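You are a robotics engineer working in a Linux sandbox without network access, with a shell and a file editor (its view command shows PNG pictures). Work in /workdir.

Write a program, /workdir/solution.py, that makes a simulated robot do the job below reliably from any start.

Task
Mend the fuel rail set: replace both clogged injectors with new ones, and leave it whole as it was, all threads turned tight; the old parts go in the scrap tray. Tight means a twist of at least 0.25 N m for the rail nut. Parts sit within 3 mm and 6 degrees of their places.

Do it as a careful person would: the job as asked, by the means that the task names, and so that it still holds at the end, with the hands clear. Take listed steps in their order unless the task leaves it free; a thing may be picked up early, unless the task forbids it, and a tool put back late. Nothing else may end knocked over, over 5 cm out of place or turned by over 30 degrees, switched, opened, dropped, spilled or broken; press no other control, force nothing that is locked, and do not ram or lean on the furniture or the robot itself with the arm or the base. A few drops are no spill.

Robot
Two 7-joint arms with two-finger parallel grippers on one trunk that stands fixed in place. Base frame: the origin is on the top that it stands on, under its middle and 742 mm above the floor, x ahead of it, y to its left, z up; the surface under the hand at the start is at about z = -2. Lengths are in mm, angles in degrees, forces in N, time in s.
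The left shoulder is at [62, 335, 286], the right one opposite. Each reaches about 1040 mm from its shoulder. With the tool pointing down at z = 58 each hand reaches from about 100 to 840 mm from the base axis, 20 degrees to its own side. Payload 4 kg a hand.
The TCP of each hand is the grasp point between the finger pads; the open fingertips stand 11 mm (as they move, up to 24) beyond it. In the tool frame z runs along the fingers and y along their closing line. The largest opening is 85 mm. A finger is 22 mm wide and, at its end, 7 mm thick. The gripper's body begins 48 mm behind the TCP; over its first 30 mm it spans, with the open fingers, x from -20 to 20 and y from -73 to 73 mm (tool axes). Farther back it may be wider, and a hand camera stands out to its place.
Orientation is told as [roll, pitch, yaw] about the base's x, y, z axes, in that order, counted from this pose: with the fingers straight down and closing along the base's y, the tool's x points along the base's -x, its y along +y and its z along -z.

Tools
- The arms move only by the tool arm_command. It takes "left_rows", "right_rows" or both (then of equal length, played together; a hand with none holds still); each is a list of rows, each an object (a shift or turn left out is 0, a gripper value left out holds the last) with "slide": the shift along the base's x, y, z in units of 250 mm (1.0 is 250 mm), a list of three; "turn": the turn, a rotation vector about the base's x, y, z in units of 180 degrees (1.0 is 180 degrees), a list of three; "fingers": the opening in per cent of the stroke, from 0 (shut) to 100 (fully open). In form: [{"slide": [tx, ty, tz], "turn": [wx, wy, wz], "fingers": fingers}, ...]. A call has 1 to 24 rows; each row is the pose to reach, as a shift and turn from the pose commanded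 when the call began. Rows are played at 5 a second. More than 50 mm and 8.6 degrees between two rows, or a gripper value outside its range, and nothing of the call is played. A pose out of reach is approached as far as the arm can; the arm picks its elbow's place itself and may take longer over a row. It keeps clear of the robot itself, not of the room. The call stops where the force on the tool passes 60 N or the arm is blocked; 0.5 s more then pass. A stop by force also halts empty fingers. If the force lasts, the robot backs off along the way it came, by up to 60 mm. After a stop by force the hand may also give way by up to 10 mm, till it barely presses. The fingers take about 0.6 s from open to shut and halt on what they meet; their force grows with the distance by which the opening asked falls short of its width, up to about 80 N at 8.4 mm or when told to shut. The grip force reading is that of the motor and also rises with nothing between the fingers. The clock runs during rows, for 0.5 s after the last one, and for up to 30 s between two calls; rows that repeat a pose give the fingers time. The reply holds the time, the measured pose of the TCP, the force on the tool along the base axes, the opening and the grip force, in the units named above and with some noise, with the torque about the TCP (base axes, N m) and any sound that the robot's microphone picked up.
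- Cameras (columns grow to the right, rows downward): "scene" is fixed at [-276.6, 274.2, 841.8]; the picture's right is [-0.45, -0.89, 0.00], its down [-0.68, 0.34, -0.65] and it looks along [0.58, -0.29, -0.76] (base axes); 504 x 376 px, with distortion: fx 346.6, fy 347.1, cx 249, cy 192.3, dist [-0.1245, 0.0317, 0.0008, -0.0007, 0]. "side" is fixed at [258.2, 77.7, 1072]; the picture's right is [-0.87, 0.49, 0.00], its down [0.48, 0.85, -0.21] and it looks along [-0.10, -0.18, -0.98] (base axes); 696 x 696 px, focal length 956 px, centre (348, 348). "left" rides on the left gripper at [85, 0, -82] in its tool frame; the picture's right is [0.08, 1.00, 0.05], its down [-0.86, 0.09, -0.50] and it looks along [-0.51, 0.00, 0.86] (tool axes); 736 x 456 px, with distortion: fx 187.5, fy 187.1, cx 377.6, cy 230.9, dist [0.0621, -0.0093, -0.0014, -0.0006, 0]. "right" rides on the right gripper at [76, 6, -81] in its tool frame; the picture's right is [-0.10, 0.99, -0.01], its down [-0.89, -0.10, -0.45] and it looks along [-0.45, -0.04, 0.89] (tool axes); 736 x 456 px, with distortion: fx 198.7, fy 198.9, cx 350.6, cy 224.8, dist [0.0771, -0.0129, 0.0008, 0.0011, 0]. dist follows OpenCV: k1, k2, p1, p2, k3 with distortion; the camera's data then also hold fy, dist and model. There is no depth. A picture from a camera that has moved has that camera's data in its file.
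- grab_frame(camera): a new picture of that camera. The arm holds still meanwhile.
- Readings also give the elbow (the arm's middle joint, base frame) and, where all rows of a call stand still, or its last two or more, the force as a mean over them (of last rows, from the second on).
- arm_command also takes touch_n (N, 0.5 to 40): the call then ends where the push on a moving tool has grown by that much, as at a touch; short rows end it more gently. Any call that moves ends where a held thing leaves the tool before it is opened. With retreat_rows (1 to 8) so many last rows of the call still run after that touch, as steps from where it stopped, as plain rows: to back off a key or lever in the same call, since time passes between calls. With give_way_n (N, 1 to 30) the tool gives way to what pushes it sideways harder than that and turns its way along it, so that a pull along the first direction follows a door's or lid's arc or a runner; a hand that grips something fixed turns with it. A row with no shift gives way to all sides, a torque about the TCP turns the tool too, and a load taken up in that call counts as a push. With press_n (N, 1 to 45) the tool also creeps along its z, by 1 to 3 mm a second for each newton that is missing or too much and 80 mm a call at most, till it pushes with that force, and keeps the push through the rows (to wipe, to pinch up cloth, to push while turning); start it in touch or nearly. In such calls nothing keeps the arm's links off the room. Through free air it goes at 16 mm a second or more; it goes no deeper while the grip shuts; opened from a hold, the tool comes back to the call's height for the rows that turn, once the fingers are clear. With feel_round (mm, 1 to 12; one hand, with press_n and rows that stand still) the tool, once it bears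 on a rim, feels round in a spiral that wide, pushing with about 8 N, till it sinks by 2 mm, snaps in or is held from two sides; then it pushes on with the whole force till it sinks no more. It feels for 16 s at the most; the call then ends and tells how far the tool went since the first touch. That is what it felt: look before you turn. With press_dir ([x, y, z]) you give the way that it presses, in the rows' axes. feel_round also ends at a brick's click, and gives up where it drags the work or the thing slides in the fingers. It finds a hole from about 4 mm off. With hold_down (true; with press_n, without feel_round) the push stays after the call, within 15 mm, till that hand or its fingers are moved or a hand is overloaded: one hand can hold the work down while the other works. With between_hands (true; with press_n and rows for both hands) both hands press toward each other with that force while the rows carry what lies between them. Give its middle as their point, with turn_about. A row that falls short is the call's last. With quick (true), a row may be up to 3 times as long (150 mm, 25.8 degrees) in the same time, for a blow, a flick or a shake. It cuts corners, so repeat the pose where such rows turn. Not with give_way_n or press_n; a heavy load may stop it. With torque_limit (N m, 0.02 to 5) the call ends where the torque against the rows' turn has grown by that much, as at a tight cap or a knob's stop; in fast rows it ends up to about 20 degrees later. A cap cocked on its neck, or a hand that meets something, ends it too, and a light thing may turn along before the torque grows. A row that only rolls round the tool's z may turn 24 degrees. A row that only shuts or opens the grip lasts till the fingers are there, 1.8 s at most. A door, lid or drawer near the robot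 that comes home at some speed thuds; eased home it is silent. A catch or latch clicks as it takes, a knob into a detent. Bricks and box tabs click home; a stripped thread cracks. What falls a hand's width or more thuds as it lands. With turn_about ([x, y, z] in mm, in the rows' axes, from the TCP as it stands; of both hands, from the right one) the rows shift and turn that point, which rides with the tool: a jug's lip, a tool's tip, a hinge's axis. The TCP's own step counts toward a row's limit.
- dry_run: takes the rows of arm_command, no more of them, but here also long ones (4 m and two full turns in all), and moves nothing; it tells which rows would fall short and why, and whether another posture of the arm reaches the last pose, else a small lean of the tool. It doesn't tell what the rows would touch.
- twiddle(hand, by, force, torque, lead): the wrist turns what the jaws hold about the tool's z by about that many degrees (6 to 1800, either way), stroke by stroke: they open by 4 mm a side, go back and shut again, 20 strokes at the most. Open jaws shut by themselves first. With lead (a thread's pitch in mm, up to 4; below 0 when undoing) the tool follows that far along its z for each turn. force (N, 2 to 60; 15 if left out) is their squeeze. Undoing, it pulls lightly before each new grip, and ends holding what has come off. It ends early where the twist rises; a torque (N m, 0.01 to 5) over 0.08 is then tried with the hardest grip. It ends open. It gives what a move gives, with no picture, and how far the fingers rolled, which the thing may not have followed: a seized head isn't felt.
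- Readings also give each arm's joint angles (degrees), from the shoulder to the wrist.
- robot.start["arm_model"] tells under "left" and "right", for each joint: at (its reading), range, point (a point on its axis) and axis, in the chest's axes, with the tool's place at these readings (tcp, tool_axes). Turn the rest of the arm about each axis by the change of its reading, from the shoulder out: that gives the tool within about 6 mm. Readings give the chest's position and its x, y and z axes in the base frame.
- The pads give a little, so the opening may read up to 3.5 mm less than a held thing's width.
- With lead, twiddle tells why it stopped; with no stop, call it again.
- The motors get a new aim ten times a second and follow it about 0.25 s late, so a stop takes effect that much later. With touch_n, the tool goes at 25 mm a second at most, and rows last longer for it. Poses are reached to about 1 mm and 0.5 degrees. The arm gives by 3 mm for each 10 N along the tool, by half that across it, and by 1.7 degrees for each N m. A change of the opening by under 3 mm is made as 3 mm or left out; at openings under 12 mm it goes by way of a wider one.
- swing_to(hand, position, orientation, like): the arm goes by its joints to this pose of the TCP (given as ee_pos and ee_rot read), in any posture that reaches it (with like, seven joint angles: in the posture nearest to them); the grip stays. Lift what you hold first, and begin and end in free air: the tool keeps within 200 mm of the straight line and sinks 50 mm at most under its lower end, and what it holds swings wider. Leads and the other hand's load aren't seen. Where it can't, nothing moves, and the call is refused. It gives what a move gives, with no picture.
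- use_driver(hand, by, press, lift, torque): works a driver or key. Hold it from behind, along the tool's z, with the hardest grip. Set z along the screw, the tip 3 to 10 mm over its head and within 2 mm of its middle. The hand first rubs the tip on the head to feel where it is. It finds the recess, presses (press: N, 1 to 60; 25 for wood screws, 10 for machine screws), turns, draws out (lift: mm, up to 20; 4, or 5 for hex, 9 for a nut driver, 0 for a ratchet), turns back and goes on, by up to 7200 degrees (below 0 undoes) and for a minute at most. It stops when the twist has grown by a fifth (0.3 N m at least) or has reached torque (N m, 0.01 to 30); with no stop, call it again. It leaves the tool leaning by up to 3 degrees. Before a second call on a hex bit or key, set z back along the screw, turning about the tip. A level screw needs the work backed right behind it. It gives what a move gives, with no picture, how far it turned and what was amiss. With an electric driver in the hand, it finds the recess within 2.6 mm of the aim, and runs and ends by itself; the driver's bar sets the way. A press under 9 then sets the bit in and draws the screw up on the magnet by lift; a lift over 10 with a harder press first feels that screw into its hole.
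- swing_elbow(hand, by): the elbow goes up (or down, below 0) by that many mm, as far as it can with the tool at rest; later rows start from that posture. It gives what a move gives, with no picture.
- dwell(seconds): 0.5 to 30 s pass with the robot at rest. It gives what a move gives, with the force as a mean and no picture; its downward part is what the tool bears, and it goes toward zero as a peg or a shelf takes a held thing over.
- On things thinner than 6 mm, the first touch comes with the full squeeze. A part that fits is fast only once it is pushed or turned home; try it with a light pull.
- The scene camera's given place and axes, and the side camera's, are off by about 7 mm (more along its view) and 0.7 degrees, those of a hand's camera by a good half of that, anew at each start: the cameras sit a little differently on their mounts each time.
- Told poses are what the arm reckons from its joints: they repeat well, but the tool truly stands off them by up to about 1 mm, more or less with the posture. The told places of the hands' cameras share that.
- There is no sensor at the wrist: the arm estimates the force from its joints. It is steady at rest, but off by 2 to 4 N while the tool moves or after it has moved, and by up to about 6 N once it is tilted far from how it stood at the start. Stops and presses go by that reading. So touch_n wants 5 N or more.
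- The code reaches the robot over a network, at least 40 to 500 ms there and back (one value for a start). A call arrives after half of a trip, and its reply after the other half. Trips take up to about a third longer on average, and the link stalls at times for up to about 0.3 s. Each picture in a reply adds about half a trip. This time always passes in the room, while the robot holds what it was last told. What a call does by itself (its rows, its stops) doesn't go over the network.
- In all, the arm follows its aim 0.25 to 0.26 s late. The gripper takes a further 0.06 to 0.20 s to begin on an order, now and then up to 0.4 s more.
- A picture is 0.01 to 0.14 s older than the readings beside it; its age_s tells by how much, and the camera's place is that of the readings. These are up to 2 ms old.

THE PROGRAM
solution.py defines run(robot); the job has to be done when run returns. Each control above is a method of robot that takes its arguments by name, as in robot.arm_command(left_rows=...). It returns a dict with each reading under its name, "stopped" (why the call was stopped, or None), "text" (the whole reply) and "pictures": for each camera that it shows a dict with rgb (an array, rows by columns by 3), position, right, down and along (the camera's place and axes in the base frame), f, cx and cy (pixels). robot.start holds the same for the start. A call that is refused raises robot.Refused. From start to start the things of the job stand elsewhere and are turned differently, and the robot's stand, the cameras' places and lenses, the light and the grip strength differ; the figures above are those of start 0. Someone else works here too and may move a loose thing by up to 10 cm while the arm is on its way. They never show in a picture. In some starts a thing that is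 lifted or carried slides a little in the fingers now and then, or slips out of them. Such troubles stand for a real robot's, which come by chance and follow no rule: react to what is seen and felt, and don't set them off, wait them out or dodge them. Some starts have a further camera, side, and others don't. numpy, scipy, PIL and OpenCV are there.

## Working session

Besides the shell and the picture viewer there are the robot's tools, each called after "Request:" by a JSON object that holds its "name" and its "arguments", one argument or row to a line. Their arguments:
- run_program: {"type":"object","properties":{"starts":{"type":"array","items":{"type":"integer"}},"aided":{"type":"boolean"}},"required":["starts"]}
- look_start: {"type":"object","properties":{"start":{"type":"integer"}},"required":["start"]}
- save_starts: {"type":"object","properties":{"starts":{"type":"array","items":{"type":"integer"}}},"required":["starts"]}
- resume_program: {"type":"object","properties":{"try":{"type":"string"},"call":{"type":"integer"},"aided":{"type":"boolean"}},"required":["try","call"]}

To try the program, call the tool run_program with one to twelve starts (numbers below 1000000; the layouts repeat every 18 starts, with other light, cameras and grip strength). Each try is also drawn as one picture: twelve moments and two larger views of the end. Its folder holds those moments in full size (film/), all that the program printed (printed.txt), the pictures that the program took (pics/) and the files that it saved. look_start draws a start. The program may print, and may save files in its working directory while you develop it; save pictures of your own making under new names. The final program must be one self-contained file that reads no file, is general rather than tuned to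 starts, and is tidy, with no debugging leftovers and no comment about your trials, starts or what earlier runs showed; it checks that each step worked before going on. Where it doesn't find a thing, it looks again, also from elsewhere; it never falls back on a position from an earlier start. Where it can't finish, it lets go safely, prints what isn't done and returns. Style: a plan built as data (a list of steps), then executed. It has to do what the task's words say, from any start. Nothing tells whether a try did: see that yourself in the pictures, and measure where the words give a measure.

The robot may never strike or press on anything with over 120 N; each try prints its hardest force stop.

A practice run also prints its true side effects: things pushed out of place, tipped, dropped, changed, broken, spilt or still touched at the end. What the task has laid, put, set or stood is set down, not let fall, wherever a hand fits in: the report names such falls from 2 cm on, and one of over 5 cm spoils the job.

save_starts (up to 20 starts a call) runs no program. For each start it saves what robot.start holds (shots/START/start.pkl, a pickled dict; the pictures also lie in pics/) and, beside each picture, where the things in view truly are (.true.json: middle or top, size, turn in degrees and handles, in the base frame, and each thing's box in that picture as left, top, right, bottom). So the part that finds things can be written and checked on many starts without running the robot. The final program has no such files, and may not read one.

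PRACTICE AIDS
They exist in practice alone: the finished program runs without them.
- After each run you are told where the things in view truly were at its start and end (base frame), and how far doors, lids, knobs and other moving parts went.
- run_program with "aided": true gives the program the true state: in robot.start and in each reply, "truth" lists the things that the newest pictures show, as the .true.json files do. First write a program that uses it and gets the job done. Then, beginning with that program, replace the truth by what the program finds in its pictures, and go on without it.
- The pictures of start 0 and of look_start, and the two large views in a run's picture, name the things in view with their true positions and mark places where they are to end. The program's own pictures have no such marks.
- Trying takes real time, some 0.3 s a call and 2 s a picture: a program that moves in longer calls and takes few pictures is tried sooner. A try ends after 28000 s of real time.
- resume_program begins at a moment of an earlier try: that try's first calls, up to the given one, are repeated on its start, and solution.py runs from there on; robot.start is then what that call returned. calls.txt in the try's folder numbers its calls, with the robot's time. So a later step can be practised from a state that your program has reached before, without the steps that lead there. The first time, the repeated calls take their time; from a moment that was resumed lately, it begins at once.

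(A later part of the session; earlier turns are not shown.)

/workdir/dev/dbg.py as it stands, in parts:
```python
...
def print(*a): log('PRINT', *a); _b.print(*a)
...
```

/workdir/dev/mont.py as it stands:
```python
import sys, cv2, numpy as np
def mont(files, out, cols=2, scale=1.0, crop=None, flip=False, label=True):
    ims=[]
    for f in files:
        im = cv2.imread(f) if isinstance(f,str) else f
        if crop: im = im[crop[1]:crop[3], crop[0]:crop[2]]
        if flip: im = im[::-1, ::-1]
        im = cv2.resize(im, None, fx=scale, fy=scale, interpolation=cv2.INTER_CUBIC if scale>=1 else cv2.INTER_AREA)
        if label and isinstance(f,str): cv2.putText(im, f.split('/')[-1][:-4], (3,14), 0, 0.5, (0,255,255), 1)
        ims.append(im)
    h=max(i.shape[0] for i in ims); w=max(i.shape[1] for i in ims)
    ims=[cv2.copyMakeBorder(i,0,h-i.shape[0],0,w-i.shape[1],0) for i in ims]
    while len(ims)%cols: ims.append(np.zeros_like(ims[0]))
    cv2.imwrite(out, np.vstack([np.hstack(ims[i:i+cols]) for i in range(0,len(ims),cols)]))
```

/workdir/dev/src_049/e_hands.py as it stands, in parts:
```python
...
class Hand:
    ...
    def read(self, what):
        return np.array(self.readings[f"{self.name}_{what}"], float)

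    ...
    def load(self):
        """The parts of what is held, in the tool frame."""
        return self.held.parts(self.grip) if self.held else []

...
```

Request:
{"name": "resume_program", "arguments": {
  "try": "049_start163",
  "call": 472,
  "aided": true
}}

```text
start 163: the program ran to its end; ended at 1218 s after 80 calls; force stops 0; side effects: none; picture: runs/054_start163/film.png
truly, at the start (base frame, mm): fuel rail middle [214.0, 83.0, 107.0], turned -84.0 degrees; port injector middle [151.0, 167.0, -1.0], turned 65.0 degrees; port injector middle [206.0, 117.0, 63.0], turned -84.0 degrees; port injector middle [295.0, 259.0, -1.0], turned 100.0 degrees; port injector middle [221.0, -19.0, 63.0], turned -84.0 degrees; rail nut middle [197.0, 232.0, 125.0], turned -16.0 degrees; rail nut middle [231.0, -66.0, 123.0], turned 34.0 degrees; clogged injector middle [198.0, 185.0, 63.0], turned -84.0 degrees; clogged injector middle [213.0, 49.0, 63.0], turned -84.0 degrees; scrap tray inside top [255.0, -200.0, -6.0], turned 111.0 degrees; leaflet middle [501.0, 135.0, 121.0], turned -74.0 degrees; scrap tray middle [255.0, -200.0, 8.0], turned -69.0 degrees
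truly, at the end (base frame, mm): fuel rail middle [214.0, 83.0, 107.0], turned -84.0 degrees; port injector middle [198.0, 185.0, 63.0], turned -82.0 degrees; port injector middle [206.0, 117.0, 63.0], turned -84.0 degrees; port injector middle [213.0, 49.0, 63.0], turned -84.0 degrees; port injector middle [221.0, -19.0, 63.0], turned -84.0 degrees; rail nut middle [395.0, -100.0, -2.0], turned -39.0 degrees; rail nut middle [421.0, -175.0, -2.0], turned 70.0 degrees; clogged injector middle [271.0, -223.0, 3.0], turned 120.0 degrees; clogged injector middle [258.0, -191.0, 3.0], turned 77.0 degrees; scrap tray inside top [255.0, -200.0, -6.0], turned 111.0 degrees
Not done: the pads slip on a rail nut before it is surely tight.
```

```bash
cd /workdir/dev; cp ../solution_049.py.bak ../solution.py; cat mall.sh t88.sh; timeout 560 bash mall.sh 0 18 2>&1 | tail -30 | cut -c1-200
```

```text
a=${1:-0}; n=${2:-18}; export OMP_NUM_THREADS=1 OPENBLAS_NUM_THREADS=1
(python3 mock.py $(seq $a $((a+n/2-1))) > /tmp/m1 2>&1 &  python3 mock.py $(seq $((a+n/2)) $((a+n-1))) > /tmp/m2 2>&1; wait); cat /tmp/m1 /tmp/m2 | sed -z "s/A rail nut has taken a twist of 0.40 N m.\n//g" | grep -v "has taken\|^Trouble\|^Not done" | sed -z 's/The fuel rail set is mended.\n */ok /g' | cut -c1-200
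export OMP_NUM_THREADS=1 OPENBLAS_NUM_THREADS=1
(python3 t88.py $(seq 0 8) > /tmp/m1 2>&1 & python3 t88.py $(seq 9 17) > /tmp/m2 2>&1; wait); cat /tmp/m1 /tmp/m2 > $1; grep -v "OK 0" $1; grep -c "OK 0" $1; awk '{for(i=1;i<NF;i++){if($i=="sim")s+=$(i+1); if($i=="cpu")c+=$(i+1)}} END{print s/NR,c/NR}' $1
0 ok sim 1187 cpu 33 Pl427/0 Tl40 S33/0s Pr281/0 Tr40 S50/1s S38/4s r:side r20 A0 r:side r4 A0
1 ok sim 1236 cpu 31 Kr130 Pl204/9 Tl40 Pl322/0 Tl40 r:awkward r8 l:side r20 A0 r:side r4 A0 Kr130
2 ok sim 1159 cpu 27 ELBOW ELBOW ELBOW Pl343/0 Tl40 Pl389/0 Tl40 S34/0s r:side r8 A0 l:side r20 A1
3 ok sim 1151 cpu 28 Pl242/0 Tl40 Pl364/0 Tl40 S16/0s l:side r22 A0 r:side r22 A9 S34/0s
4 ok sim 1220 cpu 27 Kr130 Pl218/0 Tl40 Pl404/0 Tl40 r:side r22 A1 r:side r3 A0 Kr130
5 ok sim 1187 cpu 28 Pl262/0 Tl40 Pr393/0 Tr40 S36/0s r:side r31 A0 l:side r9 A1
6 ok sim 1159 cpu 27 Pl251/0 Tl52 Pl306/0 Tl40 S33/0s r:side r6 A1 r:side r23 A1
7 ok sim 1181 cpu 28 Pl265/0 Tl40 Pr400/0 Tr40 r:side r0 A0 S36/0s r:side r32 A0
8 ok sim 1165 cpu 28 Pr318/0 Tr40 Pr280/0 Tr40 r:side r3 A0 r:side r55 A0
9 ok sim 1217 cpu 31 ELBOW ELBOW ELBOW Pl218/9 Tl40 Pl304/0 Tl40 S31/0s r:awkward r11 S36/0s l:side r36 A0 S33/0s r:side r26 A1
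10 ok sim 1166 cpu 28 Pr289/0 Tr40 Pr237/0 Tr40 l:side r14 A1 r:side r9 A1
11 ok sim 1173 cpu 28 Pl339/0 Tl40 Pr283/0 Tr52 r:side r30 A1 r:side r6 A1 S21/0s
12 ok sim 1160 cpu 28 Pl335/0 Tl40 Pr351/0 Tr40 r:side r34 A0 S35/0s r:side r25 A1
13 ok sim 1137 cpu 25 Pl315/0 Tl40 Pr356/0 Tr40 S32/0s r:side r11 A0
14 ok sim 1163 cpu 27 Pr364/0 Tr52 Pr328/0 Tr52 S44/0s S37/0s r:side r1 S22/0s A3 r:side r6 A1 S23/0s S23/0s
15 ok sim 1179 cpu 27 Pr392/0 Tr52 Pr305/0 Tr40 S27/0s r:side r23 A0 r:side r36 A0
16 ok sim 1157 cpu 27 Pl259/0 Tl40 Pr430/0 Tr40 l:side r7 A1 r:side r4 S21/0s A1
17 ok sim 1212 cpu 28 Pl393/0 Tl40 S35/0s Pr222/0 Tr40 l:side r3 A0 r:side r25 A0
```

```bash
cd /workdir/dev; timeout 570 bash t88.sh /tmp/t88_new.txt 2>&1 | tail -12 | cut -c1-220
```

```text
0 2 rail [103. 428.] FAIL 8 {'there is no pose with room eno'} sim 85 cpu 7
13 2 rail [119. 399.] FAIL 8 {'the rail lay too cramped to be'} sim 300 cpu 12
15 2 rail [ 154. -385.] FAIL 8 {'the rail lay too cramped to be'} sim 321 cpu 10
105
71.8796 3.5463
```

```bash
cd /workdir/dev; ./final.sh | grep -v "^[0-9]*:#"; rm -rf src_055; cp -r src src_055; cp ../solution.py ../solution_055.py.bak
```

```text
used once: ['__matmul__', '__call__', 'run']
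unused in fit_on_edge ['row', 'row']
unused in fits ['reach', 'table']
unused in fits ['table']
lines 2374 longest 120
2190:            print("A clogged injector has fallen into the tray, where no hand fits round it.")
2324:    print(f"A rail nut has taken a twist of {nut.twist:.2f} N m.")
2358:            print(f"Trouble in the step '{title}': {trouble}.")
2369:            print("Not done: " + "; ".join(title for title, *_ in PLAN[number:-1] or [step]) + ".")
2372:        print("Not done: the pads slip on a rail nut before it is surely tight.")
2374:        print("The fuel rail set is mended.")
b724386ef8264b01796a307043a064af  ../solution.py
```

Request:
{"name": "run_program", "arguments": {
  "starts": [176,177,178,179,180,181,182,183,184,185,186,189],
  "aided": false
}}

```text
start 176: the program ran to its end; ended at 1449 s after 677 calls; force stops 0; side effects: none; picture: runs/055_start176/film.png
truly, at the start (base frame, mm): fuel rail middle [251.0, -80.0, 121.0], turned -55.0 degrees; port injector middle [91.0, 240.0, 6.0], turned 29.0 degrees; port injector middle [50.0, 178.0, 4.0], turned 78.0 degrees; port injector middle [269.0, -113.0, 74.0], turned -55.0 degrees; port injector middle [311.0, -174.0, 74.0], turned -55.0 degrees; rail nut middle [158.0, 54.0, 139.0], turned 108.0 degrees; rail nut middle [345.0, -214.0, 138.0], turned -55.0 degrees; clogged injector middle [226.0, -52.0, 74.0], turned -55.0 degrees; clogged injector middle [183.0, 9.0, 74.0], turned -55.0 degrees; scrap tray inside top [372.0, -332.0, -2.0], turned -72.0 degrees; leaflet middle [402.0, 160.0, 127.0], turned -55.0 degrees; scrap tray middle [372.0, -332.0, 11.0], turned 108.0 degrees
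truly, at the end (base frame, mm): fuel rail middle [252.0, -80.0, 121.0], turned -55.0 degrees; port injector middle [183.0, 9.0, 74.0], turned -55.0 degrees; port injector middle [226.0, -52.0, 74.0], turned -56.0 degrees; port injector middle [269.0, -113.0, 74.0], turned -55.0 degrees; port injector middle [311.0, -174.0, 74.0], turned -55.0 degrees; rail nut middle [158.0, 54.0, 138.0], turned -99.0 degrees; rail nut middle [345.0, -214.0, 138.0], turned 124.0 degrees; clogged injector middle [384.0, -363.0, 8.0], turned 106.0 degrees; clogged injector middle [367.0, -327.0, 8.0], turned 111.0 degrees; scrap tray inside top [372.0, -332.0, -2.0], turned -72.0 degrees; scrap tray middle [372.0, -332.0, 11.0], turned 108.0 degrees
A rail nut has taken a twist of 1.04 N m.
A rail nut has taken a twist of 0.67 N m.
The fuel rail set is mended.

start 177: the program ran to its end; ended at 1511 s after 746 calls; force stops 0; side effects: none; picture: runs/055_start177/film.png
truly, at the start (base frame, mm): fuel rail middle [297.0, -50.0, 124.0], turned -81.0 degrees; port injector middle [275.0, 60.0, 77.0], turned -81.0 degrees; port injector middle [130.0, 85.0, 6.0], turned -5.0 degrees; port injector middle [298.0, -88.0, 77.0], turned -81.0 degrees; port injector middle [243.0, 321.0, 8.0], turned -25.0 degrees; rail nut middle [272.0, 112.0, 141.0], turned 61.0 degrees; rail nut middle [323.0, -212.0, 141.0], turned -81.0 degrees; clogged injector middle [286.0, -14.0, 77.0], turned -81.0 degrees; clogged injector middle [310.0, -162.0, 77.0], turned -81.0 degrees; scrap tray inside top [340.0, -352.0, 0.0], turned 92.0 degrees; leaflet middle [586.0, -44.0, 139.0], turned -90.0 degrees; scrap tray middle [340.0, -352.0, 14.0], turned -88.0 degrees
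truly, at the end (base frame, mm): fuel rail middle [298.0, -50.0, 124.0], turned -81.0 degrees; port injector middle [275.0, 60.0, 77.0], turned -81.0 degrees; port injector middle [310.0, -162.0, 77.0], turned -81.0 degrees; port injector middle [298.0, -88.0, 77.0], turned -81.0 degrees; port injector middle [286.0, -14.0, 77.0], turned -80.0 degrees; rail nut middle [272.0, 112.0, 141.0], turned -40.0 degrees; rail nut middle [323.0, -212.0, 141.0], turned 92.0 degrees; clogged injector middle [337.0, -343.0, 10.0], turned 55.0 degrees; clogged injector middle [319.0, -383.0, 10.0], turned 23.0 degrees; scrap tray inside top [340.0, -352.0, 0.0], turned 92.0 degrees; scrap tray middle [340.0, -352.0, 14.0], turned -88.0 degrees
A rail nut has taken a twist of 0.85 N m.
Trouble in the step 'screw the second rail nut on tight': the nut slipped out of the right hand.
A rail nut has taken a twist of 0.65 N m.
The fuel rail set is mended.

start 178: the program ran to its end; ended at 1273 s after 614 calls; force stops 0; side effects: none; picture: runs/055_start178/film.png
truly, at the start (base frame, mm): fuel rail middle [267.0, 88.0, 126.0], turned -99.0 degrees; port injector middle [140.0, 114.0, 6.0], turned -76.0 degrees; port injector middle [267.0, 126.0, 78.0], turned -99.0 degrees; port injector middle [242.0, 345.0, 9.0], turned -175.0 degrees; port injector middle [243.0, -25.0, 78.0], turned -99.0 degrees; rail nut middle [293.0, 253.0, 144.0], turned -99.0 degrees; rail nut middle [240.0, -78.0, 144.0], turned -99.0 degrees; clogged injector middle [279.0, 202.0, 78.0], turned -99.0 degrees; clogged injector middle [255.0, 51.0, 78.0], turned -99.0 degrees; scrap tray inside top [214.0, -214.0, 1.0], turned 77.0 degrees; leaflet middle [557.0, -7.0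, 129.0], turned -95.0 degrees; scrap tray middle [214.0, -214.0, 15.0], turned -103.0 degrees
truly, at the end (base frame, mm): fuel rail middle [267.0, 87.0, 126.0], turned -99.0 degrees; port injector middle [255.0, 51.0, 78.0], turned -99.0 degrees; port injector middle [267.0, 126.0, 78.0], turned -99.0 degrees; port injector middle [279.0, 202.0, 78.0], turned -100.0 degrees; port injector middle [243.0, -25.0, 78.0], turned -99.0 degrees; rail nut middle [293.0, 253.0, 144.0], turned -111.0 degrees; rail nut middle [240.0, -78.0, 144.0], turned 13.0 degrees; clogged injector middle [199.0, -187.0, 10.0], turned 111.0 degrees; clogged injector middle [208.0, -257.0, 10.0], turned 77.0 degrees; scrap tray inside top [214.0, -214.0, 1.0], turned 77.0 degrees
A rail nut has taken a twist of 0.45 N m.
A rail nut has taken a twist of 0.67 N m.
The fuel rail set is mended.

start 179: the program ran to its end; ended at 1398 s after 660 calls; force stops 0; side effects: none; picture: runs/055_start179/film.png
truly, at the start (base frame, mm): fuel rail middle [206.0, -71.0, 111.0], turned -84.0 degrees; port injector middle [191.0, 30.0, 68.0], turned -84.0 degrees; port injector middle [108.0, -26.0, 4.0], turned 54.0 degrees; port injector middle [205.0, -105.0, 68.0], turned -84.0 degrees; port injector middle [288.0, 142.0, 4.0], turned 169.0 degrees; rail nut middle [190.0, 78.0, 128.0], turned 142.0 degrees; rail nut middle [222.0, -220.0, 129.0], turned -65.0 degrees; clogged injector middle [198.0, -37.0, 68.0], turned -84.0 degrees; clogged injector middle [212.0, -173.0, 68.0], turned -84.0 degrees; scrap tray inside top [244.0, -355.0, -1.0], turned 116.0 degrees; leaflet middle [505.0, 84.0, 130.0], turned -84.0 degrees; scrap tray middle [244.0, -355.0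, 13.0], turned -64.0 degrees
truly, at the end (base frame, mm): fuel rail middle [207.0, -71.0, 111.0], turned -84.0 degrees; port injector middle [191.0, 30.0, 68.0], turned -84.0 degrees; port injector middle [198.0, -38.0, 68.0], turned -81.0 degrees; port injector middle [205.0, -105.0, 68.0], turned -84.0 degrees; port injector middle [212.0, -173.0, 68.0], turned -84.0 degrees; rail nut middle [190.0, 78.0, 126.0], turned 68.0 degrees; rail nut middle [222.0, -220.0, 126.0], turned -46.0 degrees; clogged injector middle [283.0, -383.0, 8.0], turned 154.0 degrees; clogged injector middle [225.0, -389.0, 8.0], turned 50.0 degrees; scrap tray inside top [244.0, -355.0, -1.0], turned 116.0 degrees; scrap tray middle [244.0, -355.0, 13.0], turned -64.0 degrees
A rail nut has taken a twist of 0.56 N m.
A rail nut has taken a twist of 0.46 N m.
The fuel rail set is mended.

start 180: the program ran to its end; ended at 1614 s after 735 calls; force stops 0; side effects: inj old was dropped, not set down; clogged injector was let fall 12 cm into its place; picture: runs/055_start180/film.png
truly, at the start (base frame, mm): fuel rail middle [235.0, -24.0, 115.0], turned -80.0 degrees; port injector middle [214.0, 76.0, 72.0], turned -80.0 degrees; port injector middle [225.0, 9.0, 72.0], turned -80.0 degrees; port injector middle [276.0, 147.0, 8.0], turned 54.0 degrees; port injector middle [32.0, 200.0, 7.0], turned -103.0 degrees; rail nut middle [210.0, 124.0, 133.0], turned -71.0 degrees; rail nut middle [261.0, -173.0, 132.0], turned -149.0 degrees; clogged injector middle [236.0, -59.0, 72.0], turned -80.0 degrees; clogged injector middle [248.0, -127.0, 72.0], turned -80.0 degrees; scrap tray inside top [292.0, -315.0, 2.0], turned 113.0 degrees; leaflet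 middle [484.0, 116.0, 128.0], turned -84.0 degrees; scrap tray middle [292.0, -315.0, 16.0], turned -67.0 degrees
truly, at the end (base frame, mm): fuel rail middle [235.0, -25.0, 115.0], turned -80.0 degrees; port injector middle [214.0, 76.0, 72.0], turned -80.0 degrees; port injector middle [225.0, 9.0, 72.0], turned -80.0 degrees; port injector middle [236.0, -59.0, 72.0], turned -82.0 degrees; port injector middle [248.0, -127.0, 72.0], turned -82.0 degrees; rail nut middle [210.0, 124.0, 131.0], turned -153.0 degrees; rail nut middle [261.0, -173.0, 131.0], turned -46.0 degrees; clogged injector middle [279.0, -300.0, 12.0], turned 144.0 degrees; clogged injector middle [254.0, -274.0, 16.0], turned 105.0 degrees; scrap tray inside top [291.0, -316.0, 2.0], turned 113.0 degrees; scrap tray middle [291.0, -316.0, 16.0], turned -67.0 degrees
Trouble in the step 'scrap the second clogged injector': the injector slipped out of the right hand.
A rail nut has taken a twist of 0.47 N m.
Trouble in the step 'screw the second rail nut on tight': the nut slipped out of the right hand.
A rail nut has taken a twist of 0.40 N m.
The fuel rail set is mended.

start 181: the program ran to its end; ended at 1516 s after 776 calls; force stops 0; side effects: none; picture: runs/055_start181/film.png
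truly, at the start (base frame, mm): fuel rail middle [214.0, 83.0, 107.0], turned -84.0 degrees; port injector middle [150.0, 165.0, -1.0], turned 65.0 degrees; port injector middle [206.0, 117.0, 63.0], turned -84.0 degrees; port injector middle [294.0, 259.0, -1.0], turned 99.0 degrees; port injector middle [221.0, -19.0, 63.0], turned -84.0 degrees; rail nut middle [197.0, 232.0, 125.0], turned -16.0 degrees; rail nut middle [231.0, -66.0, 123.0], turned 34.0 degrees; clogged injector middle [198.0, 185.0, 63.0], turned -84.0 degrees; clogged injector middle [213.0, 49.0, 63.0], turned -84.0 degrees; scrap tray inside top [255.0, -200.0, -6.0], turned 111.0 degrees; leaflet middle [501.0, 135.0, 121.0], turned -74.0 degrees; scrap tray middle [255.0, -200.0, 8.0], turned -69.0 degrees
truly, at the end (base frame, mm): fuel rail middle [214.0, 83.0, 107.0], turned -84.0 degrees; port injector middle [198.0, 185.0, 63.0], turned -83.0 degrees; port injector middle [206.0, 117.0, 63.0], turned -84.0 degrees; port injector middle [213.0, 49.0, 63.0], turned -84.0 degrees; port injector middle [221.0, -19.0, 63.0], turned -84.0 degrees; rail nut middle [197.0, 232.0, 122.0], turned -12.0 degrees; rail nut middle [231.0, -66.0, 122.0], turned 92.0 degrees; clogged injector middle [287.0, -234.0, 8.0], turned -45.0 degrees; clogged injector middle [262.0, -197.0, 3.0], turned 74.0 degrees; scrap tray inside top [255.0, -200.0, -6.0], turned 111.0 degrees
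A rail nut has taken a twist of 0.45 N m.
A rail nut has taken a twist of 0.40 N m.
The fuel rail set is mended.

start 182: the program ran to its end; ended at 1300 s after 632 calls; force stops 0; side effects: none; picture: runs/055_start182/film.png
truly, at the start (base frame, mm): fuel rail middle [277.0, 90.0, 110.0], turned -103.0 degrees; port injector middle [295.0, 189.0, 68.0], turned -103.0 degrees; port injector middle [280.0, 124.0, 68.0], turned -103.0 degrees; port injector middle [424.0, 415.0, 6.0], turned -100.0 degrees; port injector middle [340.0, 392.0, 6.0], turned 40.0 degrees; rail nut middle [310.0, 233.0, 127.0], turned 19.0 degrees; rail nut middle [243.0, -54.0, 126.0], turned -103.0 degrees; clogged injector middle [265.0, 58.0, 68.0], turned -103.0 degrees; clogged injector middle [249.0, -7.0, 68.0], turned -103.0 degrees; scrap tray inside top [219.0, -198.0, 0.0], turned 94.0 degrees; leaflet middle [539.0, 126.0, 137.0], turned -98.0 degrees
truly, at the end (base frame, mm): fuel rail middle [276.0, 90.0, 110.0], turned -103.0 degrees; port injector middle [295.0, 189.0, 68.0], turned -103.0 degrees; port injector middle [280.0, 124.0, 68.0], turned -103.0 degrees; port injector middle [265.0, 58.0, 68.0], turned -104.0 degrees; port injector middle [249.0, -7.0, 68.0], turned -104.0 degrees; rail nut middle [310.0, 233.0, 126.0], turned -132.0 degrees; rail nut middle [243.0, -54.0, 126.0], turned -72.0 degrees; clogged injector middle [191.0, -194.0, 9.0], turned 161.0 degrees; clogged injector middle [241.0, -223.0, 9.0], turned 130.0 degrees; scrap tray inside top [219.0, -198.0, 0.0], turned 94.0 degrees
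A rail nut has taken a twist of 0.60 N m.
A rail nut has taken a twist of 0.56 N m.
The fuel rail set is mended.

start 183: the program ran to its end; ended at 1737 s after 762 calls; force stops 0; side effects: none; picture: runs/055_start183/film.png
truly, at the start (base frame, mm): fuel rail middle [279.0, 81.0, 125.0], turned -81.0 degrees; port injector middle [199.0, 423.0, 6.0], turned -56.0 degrees; port injector middle [267.0, 118.0, 77.0], turned -81.0 degrees; port injector middle [178.0, 60.0, 4.0], turned 143.0 degrees; port injector middle [293.0, -34.0, 77.0], turned -81.0 degrees; rail nut middle [251.0, 247.0, 143.0], turned -81.0 degrees; rail nut middle [307.0, -86.0, 143.0], turned -81.0 degrees; clogged injector middle [280.0, 42.0, 77.0], turned -81.0 degrees; clogged injector middle [255.0, 194.0, 77.0], turned -81.0 degrees; scrap tray inside top [326.0, -189.0, -1.0], turned 98.0 degrees; scrap tray middle [326.0, -189.0, 14.0], turned -82.0 degrees; leaflet middle [515.0, 225.0, 129.0], turned -82.0 degrees
truly, at the end (base frame, mm): fuel rail middle [279.0, 81.0, 125.0], turned -81.0 degrees; port injector middle [255.0, 193.0, 77.0], turned -80.0 degrees; port injector middle [267.0, 118.0, 77.0], turned -81.0 degrees; port injector middle [280.0, 42.0, 77.0], turned -80.0 degrees; port injector middle [293.0, -34.0, 77.0], turned -81.0 degrees; rail nut middle [251.0, 247.0, 143.0], turned 28.0 degrees; rail nut middle [307.0, -86.0, 143.0], turned -20.0 degrees; clogged injector middle [345.0, -225.0, 9.0], turned 125.0 degrees; clogged injector middle [297.0, -191.0, 9.0], turned 161.0 degrees; scrap tray inside top [323.0, -191.0, -1.0], turned 98.0 degrees
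Trouble in the step 'put the rail back': the rail slipped out of the left hand.
A rail nut has taken a twist of 0.56 N m.
A rail nut has taken a twist of 0.41 N m.
The fuel rail set is mended.

start 184: the program ran to its end; ended at 1406 s after 683 calls; force stops 0; side effects: none; picture: runs/055_start184/film.png
truly, at the start (base frame, mm): fuel rail middle [218.0, 64.0, 112.0], turned -80.0 degrees; port injector middle [85.0, 145.0, 7.0], turned 2.0 degrees; port injector middle [208.0, 97.0, 70.0], turned -80.0 degrees; port injector middle [219.0, 31.0, 70.0], turned -80.0 degrees; port injector middle [112.0, 225.0, 7.0], turned -26.0 degrees; rail nut middle [193.0, 209.0, 128.0], turned -80.0 degrees; rail nut middle [242.0, -80.0, 129.0], turned 126.0 degrees; clogged injector middle [197.0, 162.0, 70.0], turned -80.0 degrees; clogged injector middle [230.0, -35.0, 70.0], turned -80.0 degrees; scrap tray inside top [272.0, -199.0, 3.0], turned 87.0 degrees; leaflet middle [493.0, 42.0, 125.0], turned -74.0 degrees; scrap tray middle [272.0, -199.0, 17.0], turned -93.0 degrees
truly, at the end (base frame, mm): fuel rail middle [218.0, 65.0, 112.0], turned -81.0 degrees; port injector middle [197.0, 162.0, 70.0], turned -79.0 degrees; port injector middle [208.0, 97.0, 70.0], turned -80.0 degrees; port injector middle [219.0, 31.0, 70.0], turned -80.0 degrees; port injector middle [230.0, -35.0, 70.0], turned -83.0 degrees; rail nut middle [193.0, 209.0, 128.0], turned 66.0 degrees; rail nut middle [242.0, -80.0, 128.0], turned -148.0 degrees; clogged injector middle [247.0, -199.0, 11.0], turned 154.0 degrees; clogged injector middle [300.0, -214.0, 11.0], turned 145.0 degrees; scrap tray inside top [272.0, -199.0, 3.0], turned 87.0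 degrees
A rail nut has taken a twist of 0.80 N m.
A rail nut has taken a twist of 0.70 N m.
The fuel rail set is mended.

start 185: the program ran to its end; ended at 1421 s after 624 calls; force stops 0; side effects: none; picture: runs/055_start185/film.png
truly, at the start (base frame, mm): fuel rail middle [284.0, 93.0, 110.0], turned -90.0 degrees; port injector middle [199.0, 6.0, 5.0], turned -136.0 degrees; port injector middle [279.0, 127.0, 68.0], turned -90.0 degrees; port injector middle [280.0, 60.0, 68.0], turned -90.0 degrees; port injector middle [199.0, 401.0, 5.0], turned 60.0 degrees; rail nut middle [284.0, 240.0, 125.0], turned -90.0 degrees; rail nut middle [284.0, -53.0, 127.0], turned -80.0 degrees; clogged injector middle [279.0, 194.0, 68.0], turned -90.0 degrees; clogged injector middle [280.0, -7.0, 68.0], turned -90.0 degrees; scrap tray inside top [292.0, -177.0, 1.0], turned 100.0 degrees; leaflet middle [568.0, 124.0, 124.0], turned -100.0 degrees; scrap tray middle [292.0, -177.0, 15.0], turned -80.0 degrees
truly, at the end (base frame, mm): fuel rail middle [283.0, 93.0, 110.0], turned -90.0 degrees; port injector middle [280.0, -7.0, 68.0], turned -89.0 degrees; port injector middle [279.0, 127.0, 68.0], turned -90.0 degrees; port injector middle [280.0, 60.0, 68.0], turned -90.0 degrees; port injector middle [279.0, 194.0, 68.0], turned -90.0 degrees; rail nut middle [284.0, 240.0, 125.0], turned 36.0 degrees; rail nut middle [284.0, -53.0, 125.0], turned -94.0 degrees; clogged injector middle [286.0, -134.0, 11.0], turned -100.0 degrees; clogged injector middle [292.0, -175.0, 9.0], turned 20.0 degrees; scrap tray inside top [293.0, -177.0, 1.0], turned 100.0 degrees
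A rail nut has taken a twist of 0.69 N m.
A rail nut has taken a twist of 0.50 N m.
The fuel rail set is mended.

start 186: the program ran to its end; ended at 746 s after 351 calls; force stops 0; side effects: inj scrap was pushed out of place; picture: runs/055_start186/film.png
truly, at the start (base frame, mm): fuel rail middle [274.0, 70.0, 116.0], turned -83.0 degrees; port injector middle [85.0, 178.0, 2.0], turned 139.0 degrees; port injector middle [167.0, 49.0, 2.0], turned -42.0 degrees; port injector middle [274.0, 33.0, 70.0], turned -83.0 degrees; port injector middle [283.0, -39.0, 70.0], turned -83.0 degrees; rail nut middle [255.0, 228.0, 133.0], turned 71.0 degrees; rail nut middle [294.0, -88.0, 135.0], turned 139.0 degrees; clogged injector middle [265.0, 105.0, 70.0], turned -83.0 degrees; clogged injector middle [256.0, 177.0, 70.0], turned -83.0 degrees; scrap tray inside top [319.0, -214.0, -3.0], turned 89.0 degrees; leaflet middle [545.0, 180.0, 129.0], turned -83.0 degrees; scrap tray middle [319.0, -214.0, 11.0], turned -91.0 degrees
truly, at the end (base frame, mm): fuel rail middle [170.0, -200.0, 16.0], turned -83.0 degrees; port injector middle [85.0, 178.0, 2.0], turned 139.0 degrees; port injector middle [167.0, 49.0, 2.0], turned -42.0 degrees; port injector middle [274.0, 33.0, 70.0], turned -83.0 degrees; port injector middle [283.0, -39.0, 70.0], turned -83.0 degrees; rail nut middle [445.0, 525.0, 0.0], turned 92.0 degrees; rail nut middle [521.0, -175.0, 0.0], turned -44.0 degrees; clogged injector middle [591.0, -259.0, 10.0], turned -113.0 degrees; clogged injector middle [534.0, -316.0, 8.0], turned -61.0 degrees; scrap tray inside top [532.0, -254.0, 5.0], turned 119.0 degrees
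Trouble in the step 'scrap the second clogged injector': the injector slipped out of the left hand.
Trouble in the step 'scrap the second clogged injector': the scrap tray is not in view.
Trouble in the step 'scrap the second clogged injector': the scrap tray is not in view.
Trouble in the step 'scrap the second clogged injector': the scrap tray is not in view.
Trouble in the step 'scrap the second clogged injector': the scrap tray is not in view.
Trouble in the step 'scrap the second clogged injector': the scrap tray is not in view.
Trouble in the step 'scrap the second clogged injector': the scrap tray is not in view.
Trouble in the step 'scrap the second clogged injector': the scrap tray is not in view.
Not done: scrap the second clogged injector; fit the first new injector; fit the second new injector; put the rail back; screw the first rail nut on tight; screw the second rail nut on tight.

start 189: the program ran to its end; ended at 2002 s after 943 calls; force stops 0; side effects: none; picture: runs/055_start189/film.png
truly, at the start (base frame, mm): fuel rail middle [235.0, 112.0, 108.0], turned -95.0 degrees; port injector middle [152.0, 318.0, 3.0], turned 100.0 degrees; port injector middle [233.0, 146.0, 65.0], turned -95.0 degrees; port injector middle [417.0, 293.0, 1.0], turned -52.0 degrees; port injector middle [221.0, 11.0, 65.0], turned -95.0 degrees; rail nut middle [248.0, 260.0, 123.0], turned -95.0 degrees; rail nut middle [222.0, -36.0, 125.0], turned -95.0 degrees; clogged injector middle [227.0, 79.0, 65.0], turned -95.0 degrees; clogged injector middle [239.0, 213.0, 65.0], turned -95.0 degrees; scrap tray inside top [192.0, -180.0, -3.0], turned 91.0 degrees; leaflet middle [496.0, 4.0, 129.0], turned -106.0 degrees; scrap tray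 middle [192.0, -180.0, 11.0], turned -89.0 degrees
truly, at the end (base frame, mm): fuel rail middle [235.0, 112.0, 108.0], turned -95.0 degrees; port injector middle [239.0, 213.0, 65.0], turned -95.0 degrees; port injector middle [233.0, 146.0, 65.0], turned -95.0 degrees; port injector middle [227.0, 79.0, 65.0], turned -95.0 degrees; port injector middle [221.0, 11.0, 65.0], turned -95.0 degrees; rail nut middle [248.0, 260.0, 123.0], turned -6.0 degrees; rail nut middle [222.0, -36.0, 123.0], turned -160.0 degrees; clogged injector middle [188.0, -142.0, 5.0], turned 105.0 degrees; clogged injector middle [178.0, -200.0, 5.0], turned 68.0 degrees; scrap tray inside top [192.0, -180.0, -3.0], turned 91.0 degrees
Trouble in the step 'take off the second rail nut': the nut slipped out of the right hand.
Trouble in the step 'take off the second rail nut': the nut lay too cramped to be gripped.
Trouble in the step 'take off the second rail nut': there is no pose with room enough.
Trouble in the step 'fit the first new injector': the injector slipped out of the right hand.
A rail nut has taken a twist of 0.30 N m.
A rail nut has taken a twist of 0.41 N m.
The fuel rail set is mended.
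```

View /workdir/runs/055_start186/film.png

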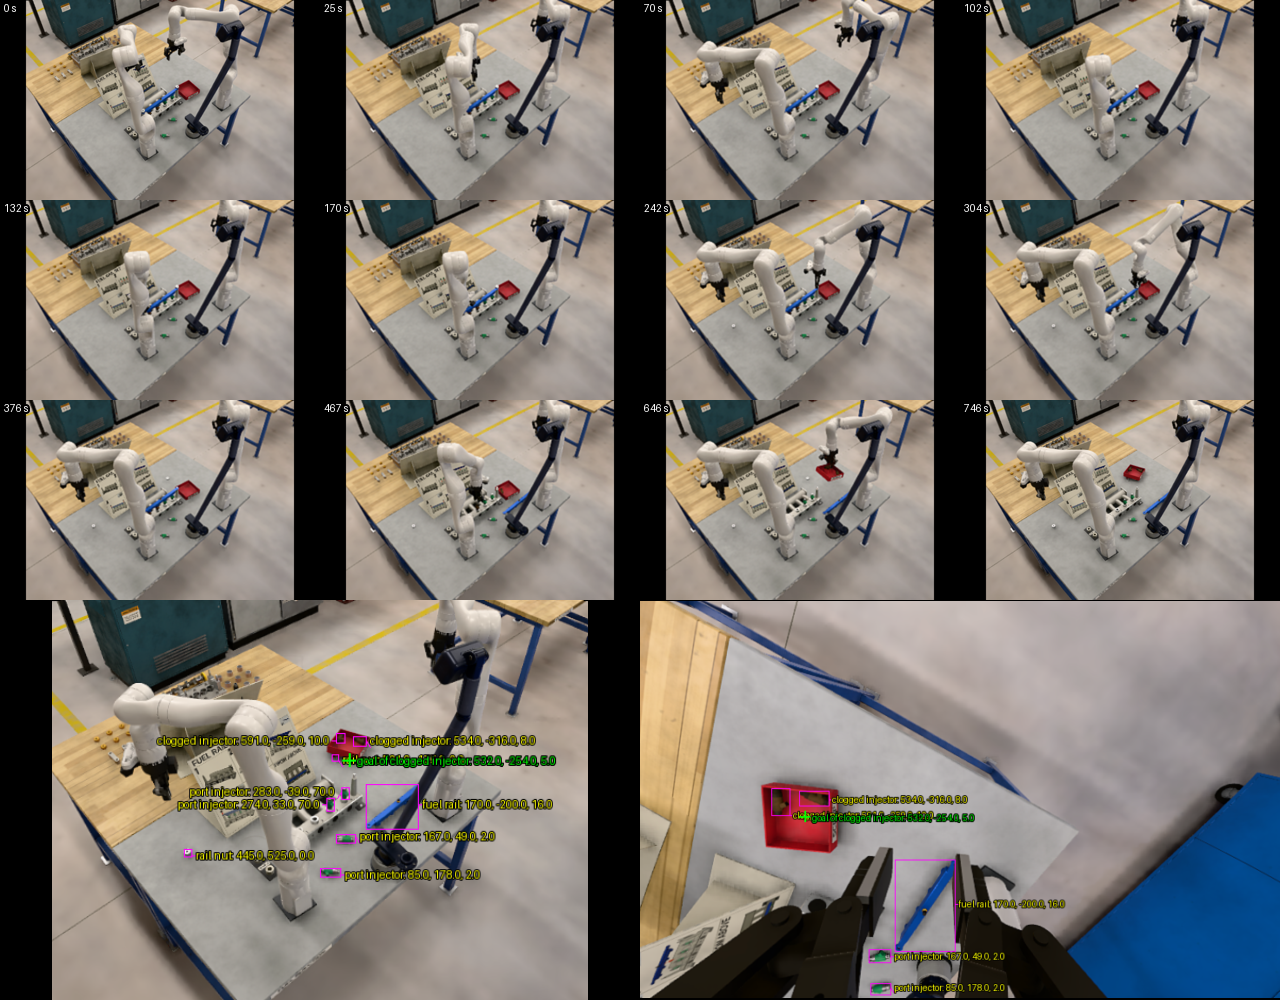

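```bash
cd /workdir/dev
cat > pc.py <<'E'
import json,glob,sys,cv2,numpy as np
from mont import mont
R,a,b=sys.argv[1],int(sys.argv[2]),int(sys.argv[3])
L=open(f'/workdir/runs/{R}/calls.txt').read().split('\n')
g=[l.split()[:2] for l in L if 'grab_frame' in l]
P=sorted((p for p in glob.glob(f'/workdir/runs/{R}/pics/*.json') if not p.split('/')[-1].startswith('000')),key=lambda p:int(p.split('/')[-1].split('_')[0]))
ims=[]
for (n,t),p in zip(g,P):
    if a<=int(n)<=b:
        j=json.load(open(p)); s='#%s %ss %s %s'%(n,t,p.split('/')[-1][:-5],[round(x) for x in j['position']]); print(s)
        im=cv2.resize(cv2.imread(p[:-4]+'png'),None,fx=.65,fy=.65,interpolation=cv2.INTER_AREA); cv2.putText(im,s,(3,13),0,.45,(0,255,255)); ims.append(im)
if len(sys.argv)>4: mont(ims[:12],'/workdir/v/a.jpg',3)
E
python3 pc.py 055_start186 200 351; echo; python3 pc.py 055_start180 190 330
```

```text
#202 473.4s 242_left [284, 29, 202]
#207 484.6s 247_left [325, -290, 227]
#218 509.2s 259_right [370, -307, 293]
#222 517.2s 263_right [332, -156, 293]
#225 521.7s 267_right [373, -159, 161]
#228 527.1s 270_right [453, -242, 161]
#231 531.3s 273_right [452, -244, 172]
#234 536.7s 276_right [373, -164, 173]
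#237 541.5s 279_right [440, -70, 294]
#241 549.6s 284_right [480, -220, 293]
#244 554.4s 287_right [411, -310, 161]
#247 559.7s 290_right [442, -200, 160]
#250 564.5s 293_right [413, -171, 160]
#253 569.8s 296_right [441, -280, 160]
#256 575.0s 299_right [229, -191, 294]
#260 582.9s 304_right [121, -80, 293]
#263 588.0s 307_right [441, -370, 293]
#268 600.5s 312_right [399, -520, 293]
#271 605.3s 315_right [368, -317, 156]
#274 610.5s 318_right [450, -237, 202]
#277 614.5s 322_right [399, -216, 221]
#281 622.1s 326_right [380, -156, 123]
#289 642.5s 334_right [320, -134, 221]
#292 645.9s 338_right [320, -135, 342]
#297 653.8s 343_right [360, -147, 224]
#301 658.4s 347_right [360, -143, 338]
#306 666.3s 352_right [389, -177, 228]
#310 670.9s 356_right [390, -173, 335]
#314 678.8s 360_right [388, -255, 222]
#317 682.2s 364_right [388, -255, 340]
#321 688.9s 368_right [359, -285, 221]
#324 692.3s 371_right [358, -285, 341]
#328 698.9s 375_right [319, -294, 221]
#331 702.3s 378_right [317, -295, 342]
#336 715.3s 383_right [279, -145, 221]
#339 718.6s 387_right [280, -145, 342]

#194 436.7s 229_left [261, -135, 198]
#199 446.4s 234_left [300, -393, 227]
#211 466.8s 247_left [259, -386, 228]
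#220 490.2s 257_right [260, -50, 246]
#225 496.9s 262_right [261, -51, 201]
#235 513.1s 273_right [292, -239, 302]
#239 520.5s 277_right [330, -382, 302]
#242 524.4s 280_right [353, -411, 214]
#245 529.3s 284_right [383, -308, 214]
#248 532.9s 287_right [357, -277, 231]
#255 549.1s 294_left [316, -418, 142]
#265 567.0s 305_left [297, -394, 228]
#278 590.5s 319_left [212, -322, 228]
#281 595.9s 322_left [216, 94, 208]
#285 604.1s 326_left [359, 148, 207]
#294 628.1s 336_right [227, 178, 166]
#306 657.8s 349_left [236, -25, 504]
#309 662.1s 352_left [145, -13, 504]
#310 662.4s 353_right [238, -163, 301]
#314 669.1s 357_left [150, -36, 483]
#317 672.2s 360_left [150, -36, 483]
#318 672.5s 361_right [266, -179, 314]
#325 687.2s 368_left [164, -78, 228]
```

```bash
cd /workdir/dev; python3 pc.py 055_start186 207 222 >/dev/null; python3 - <<'E'
import cv2,numpy as np
from mont import mont
ims=[]
for n in ('247_left','259_right','263_right','267_right','299_right','315_right','318_right','326_right','334_right'):
    im=cv2.resize(cv2.imread(f'/workdir/runs/055_start186/pics/{n}.png'),None,fx=.68,fy=.68,interpolation=cv2.INTER_AREA); cv2.putText(im,n,(3,13),0,.45,(0,255,255)); ims.append(im)
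mont(ims,'/workdir/v/a.jpg',3)
E
```

```text
(no output)
```

View /workdir/v/a.jpg

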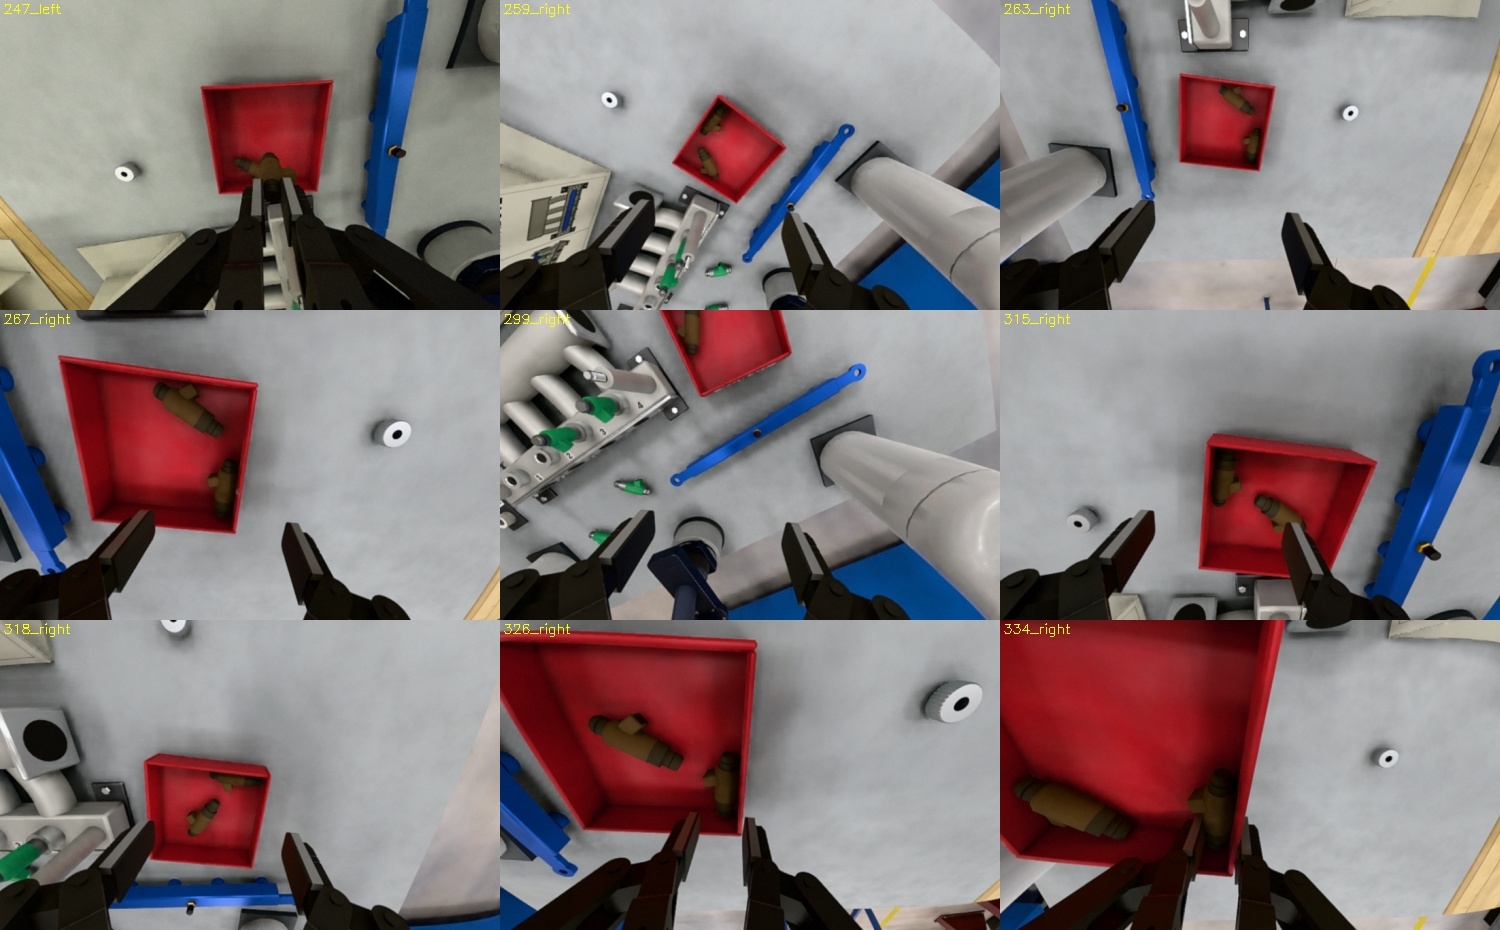

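Request:
{"name": "save_starts", "arguments": {
  "starts": [180,186,189,183]
}}

```text
shots/180: start.pkl, pics/000_scene.true.json, pics/000_right.true.json, pics/000_left.true.json, pics/000_side.true.json
shots/186: start.pkl, pics/000_scene.true.json, pics/000_right.true.json, pics/000_left.true.json, pics/000_side.true.json
shots/189: start.pkl, pics/000_scene.true.json, pics/000_right.true.json, pics/000_left.true.json, pics/000_side.true.json
shots/183: start.pkl, pics/000_scene.true.json, pics/000_right.true.json, pics/000_left.true.json, pics/000_side.true.json
```

```bash
cd /workdir/dev; python3 pc.py 055_start180 194 278 1 | wc -l; sed -n 225,280p ../runs/055_start180/calls.txt | awk '{printf "%s %s %s; ",$1,$2,substr($4,1,4)}'
```

```text
13
225 496.9 grab; 226 500.8 arm_; 227 503.0 arm_; 228 503.4 dry_; 229 505.7 arm_; 230 507.5 arm_; 231 509.3 arm_; 232 510.9 arm_; 233 511.2 dry_; 234 512.9 arm_; 235 513.1 grab; 236 513.7 dry_; 237 519.2 arm_; 238 520.3 arm_; 239 520.5 grab; 240 522.1 dry_; 241 524.2 arm_; 242 524.4 grab; 243 525.0 dry_; 244 529.1 arm_; 245 529.3 grab; 246 530.8 dry_; 247 532.7 arm_; 248 532.9 grab; 249 533.7 dry_; 250 537.8 arm_; 251 538.9 arm_; 252 539.4 dry_; 253 545.6 arm_; 254 548.9 arm_; 255 549.1 grab; 256 550.9 arm_; 257 552.0 arm_; 258 553.1 arm_; 259 556.0 arm_; 260 557.6 arm_; 261 561.5 arm_; 262 564.5 arm_; 263 564.9 dry_; 264 566.8 arm_; 265 567.0 grab; 266 569.1 dry_; 267 574.7 arm_; 268 575.8 arm_; 269 577.9 swin; 270 579.2 arm_; 271 582.3 arm_; 272 583.4 arm_; 273 585.0 arm_; 274 586.2 arm_; 275 587.3 arm_; 276 587.6 dry_; 277 590.3 arm_; 278 590.5 grab; 279 591.6 dry_; 280 595.6 arm_; 
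```

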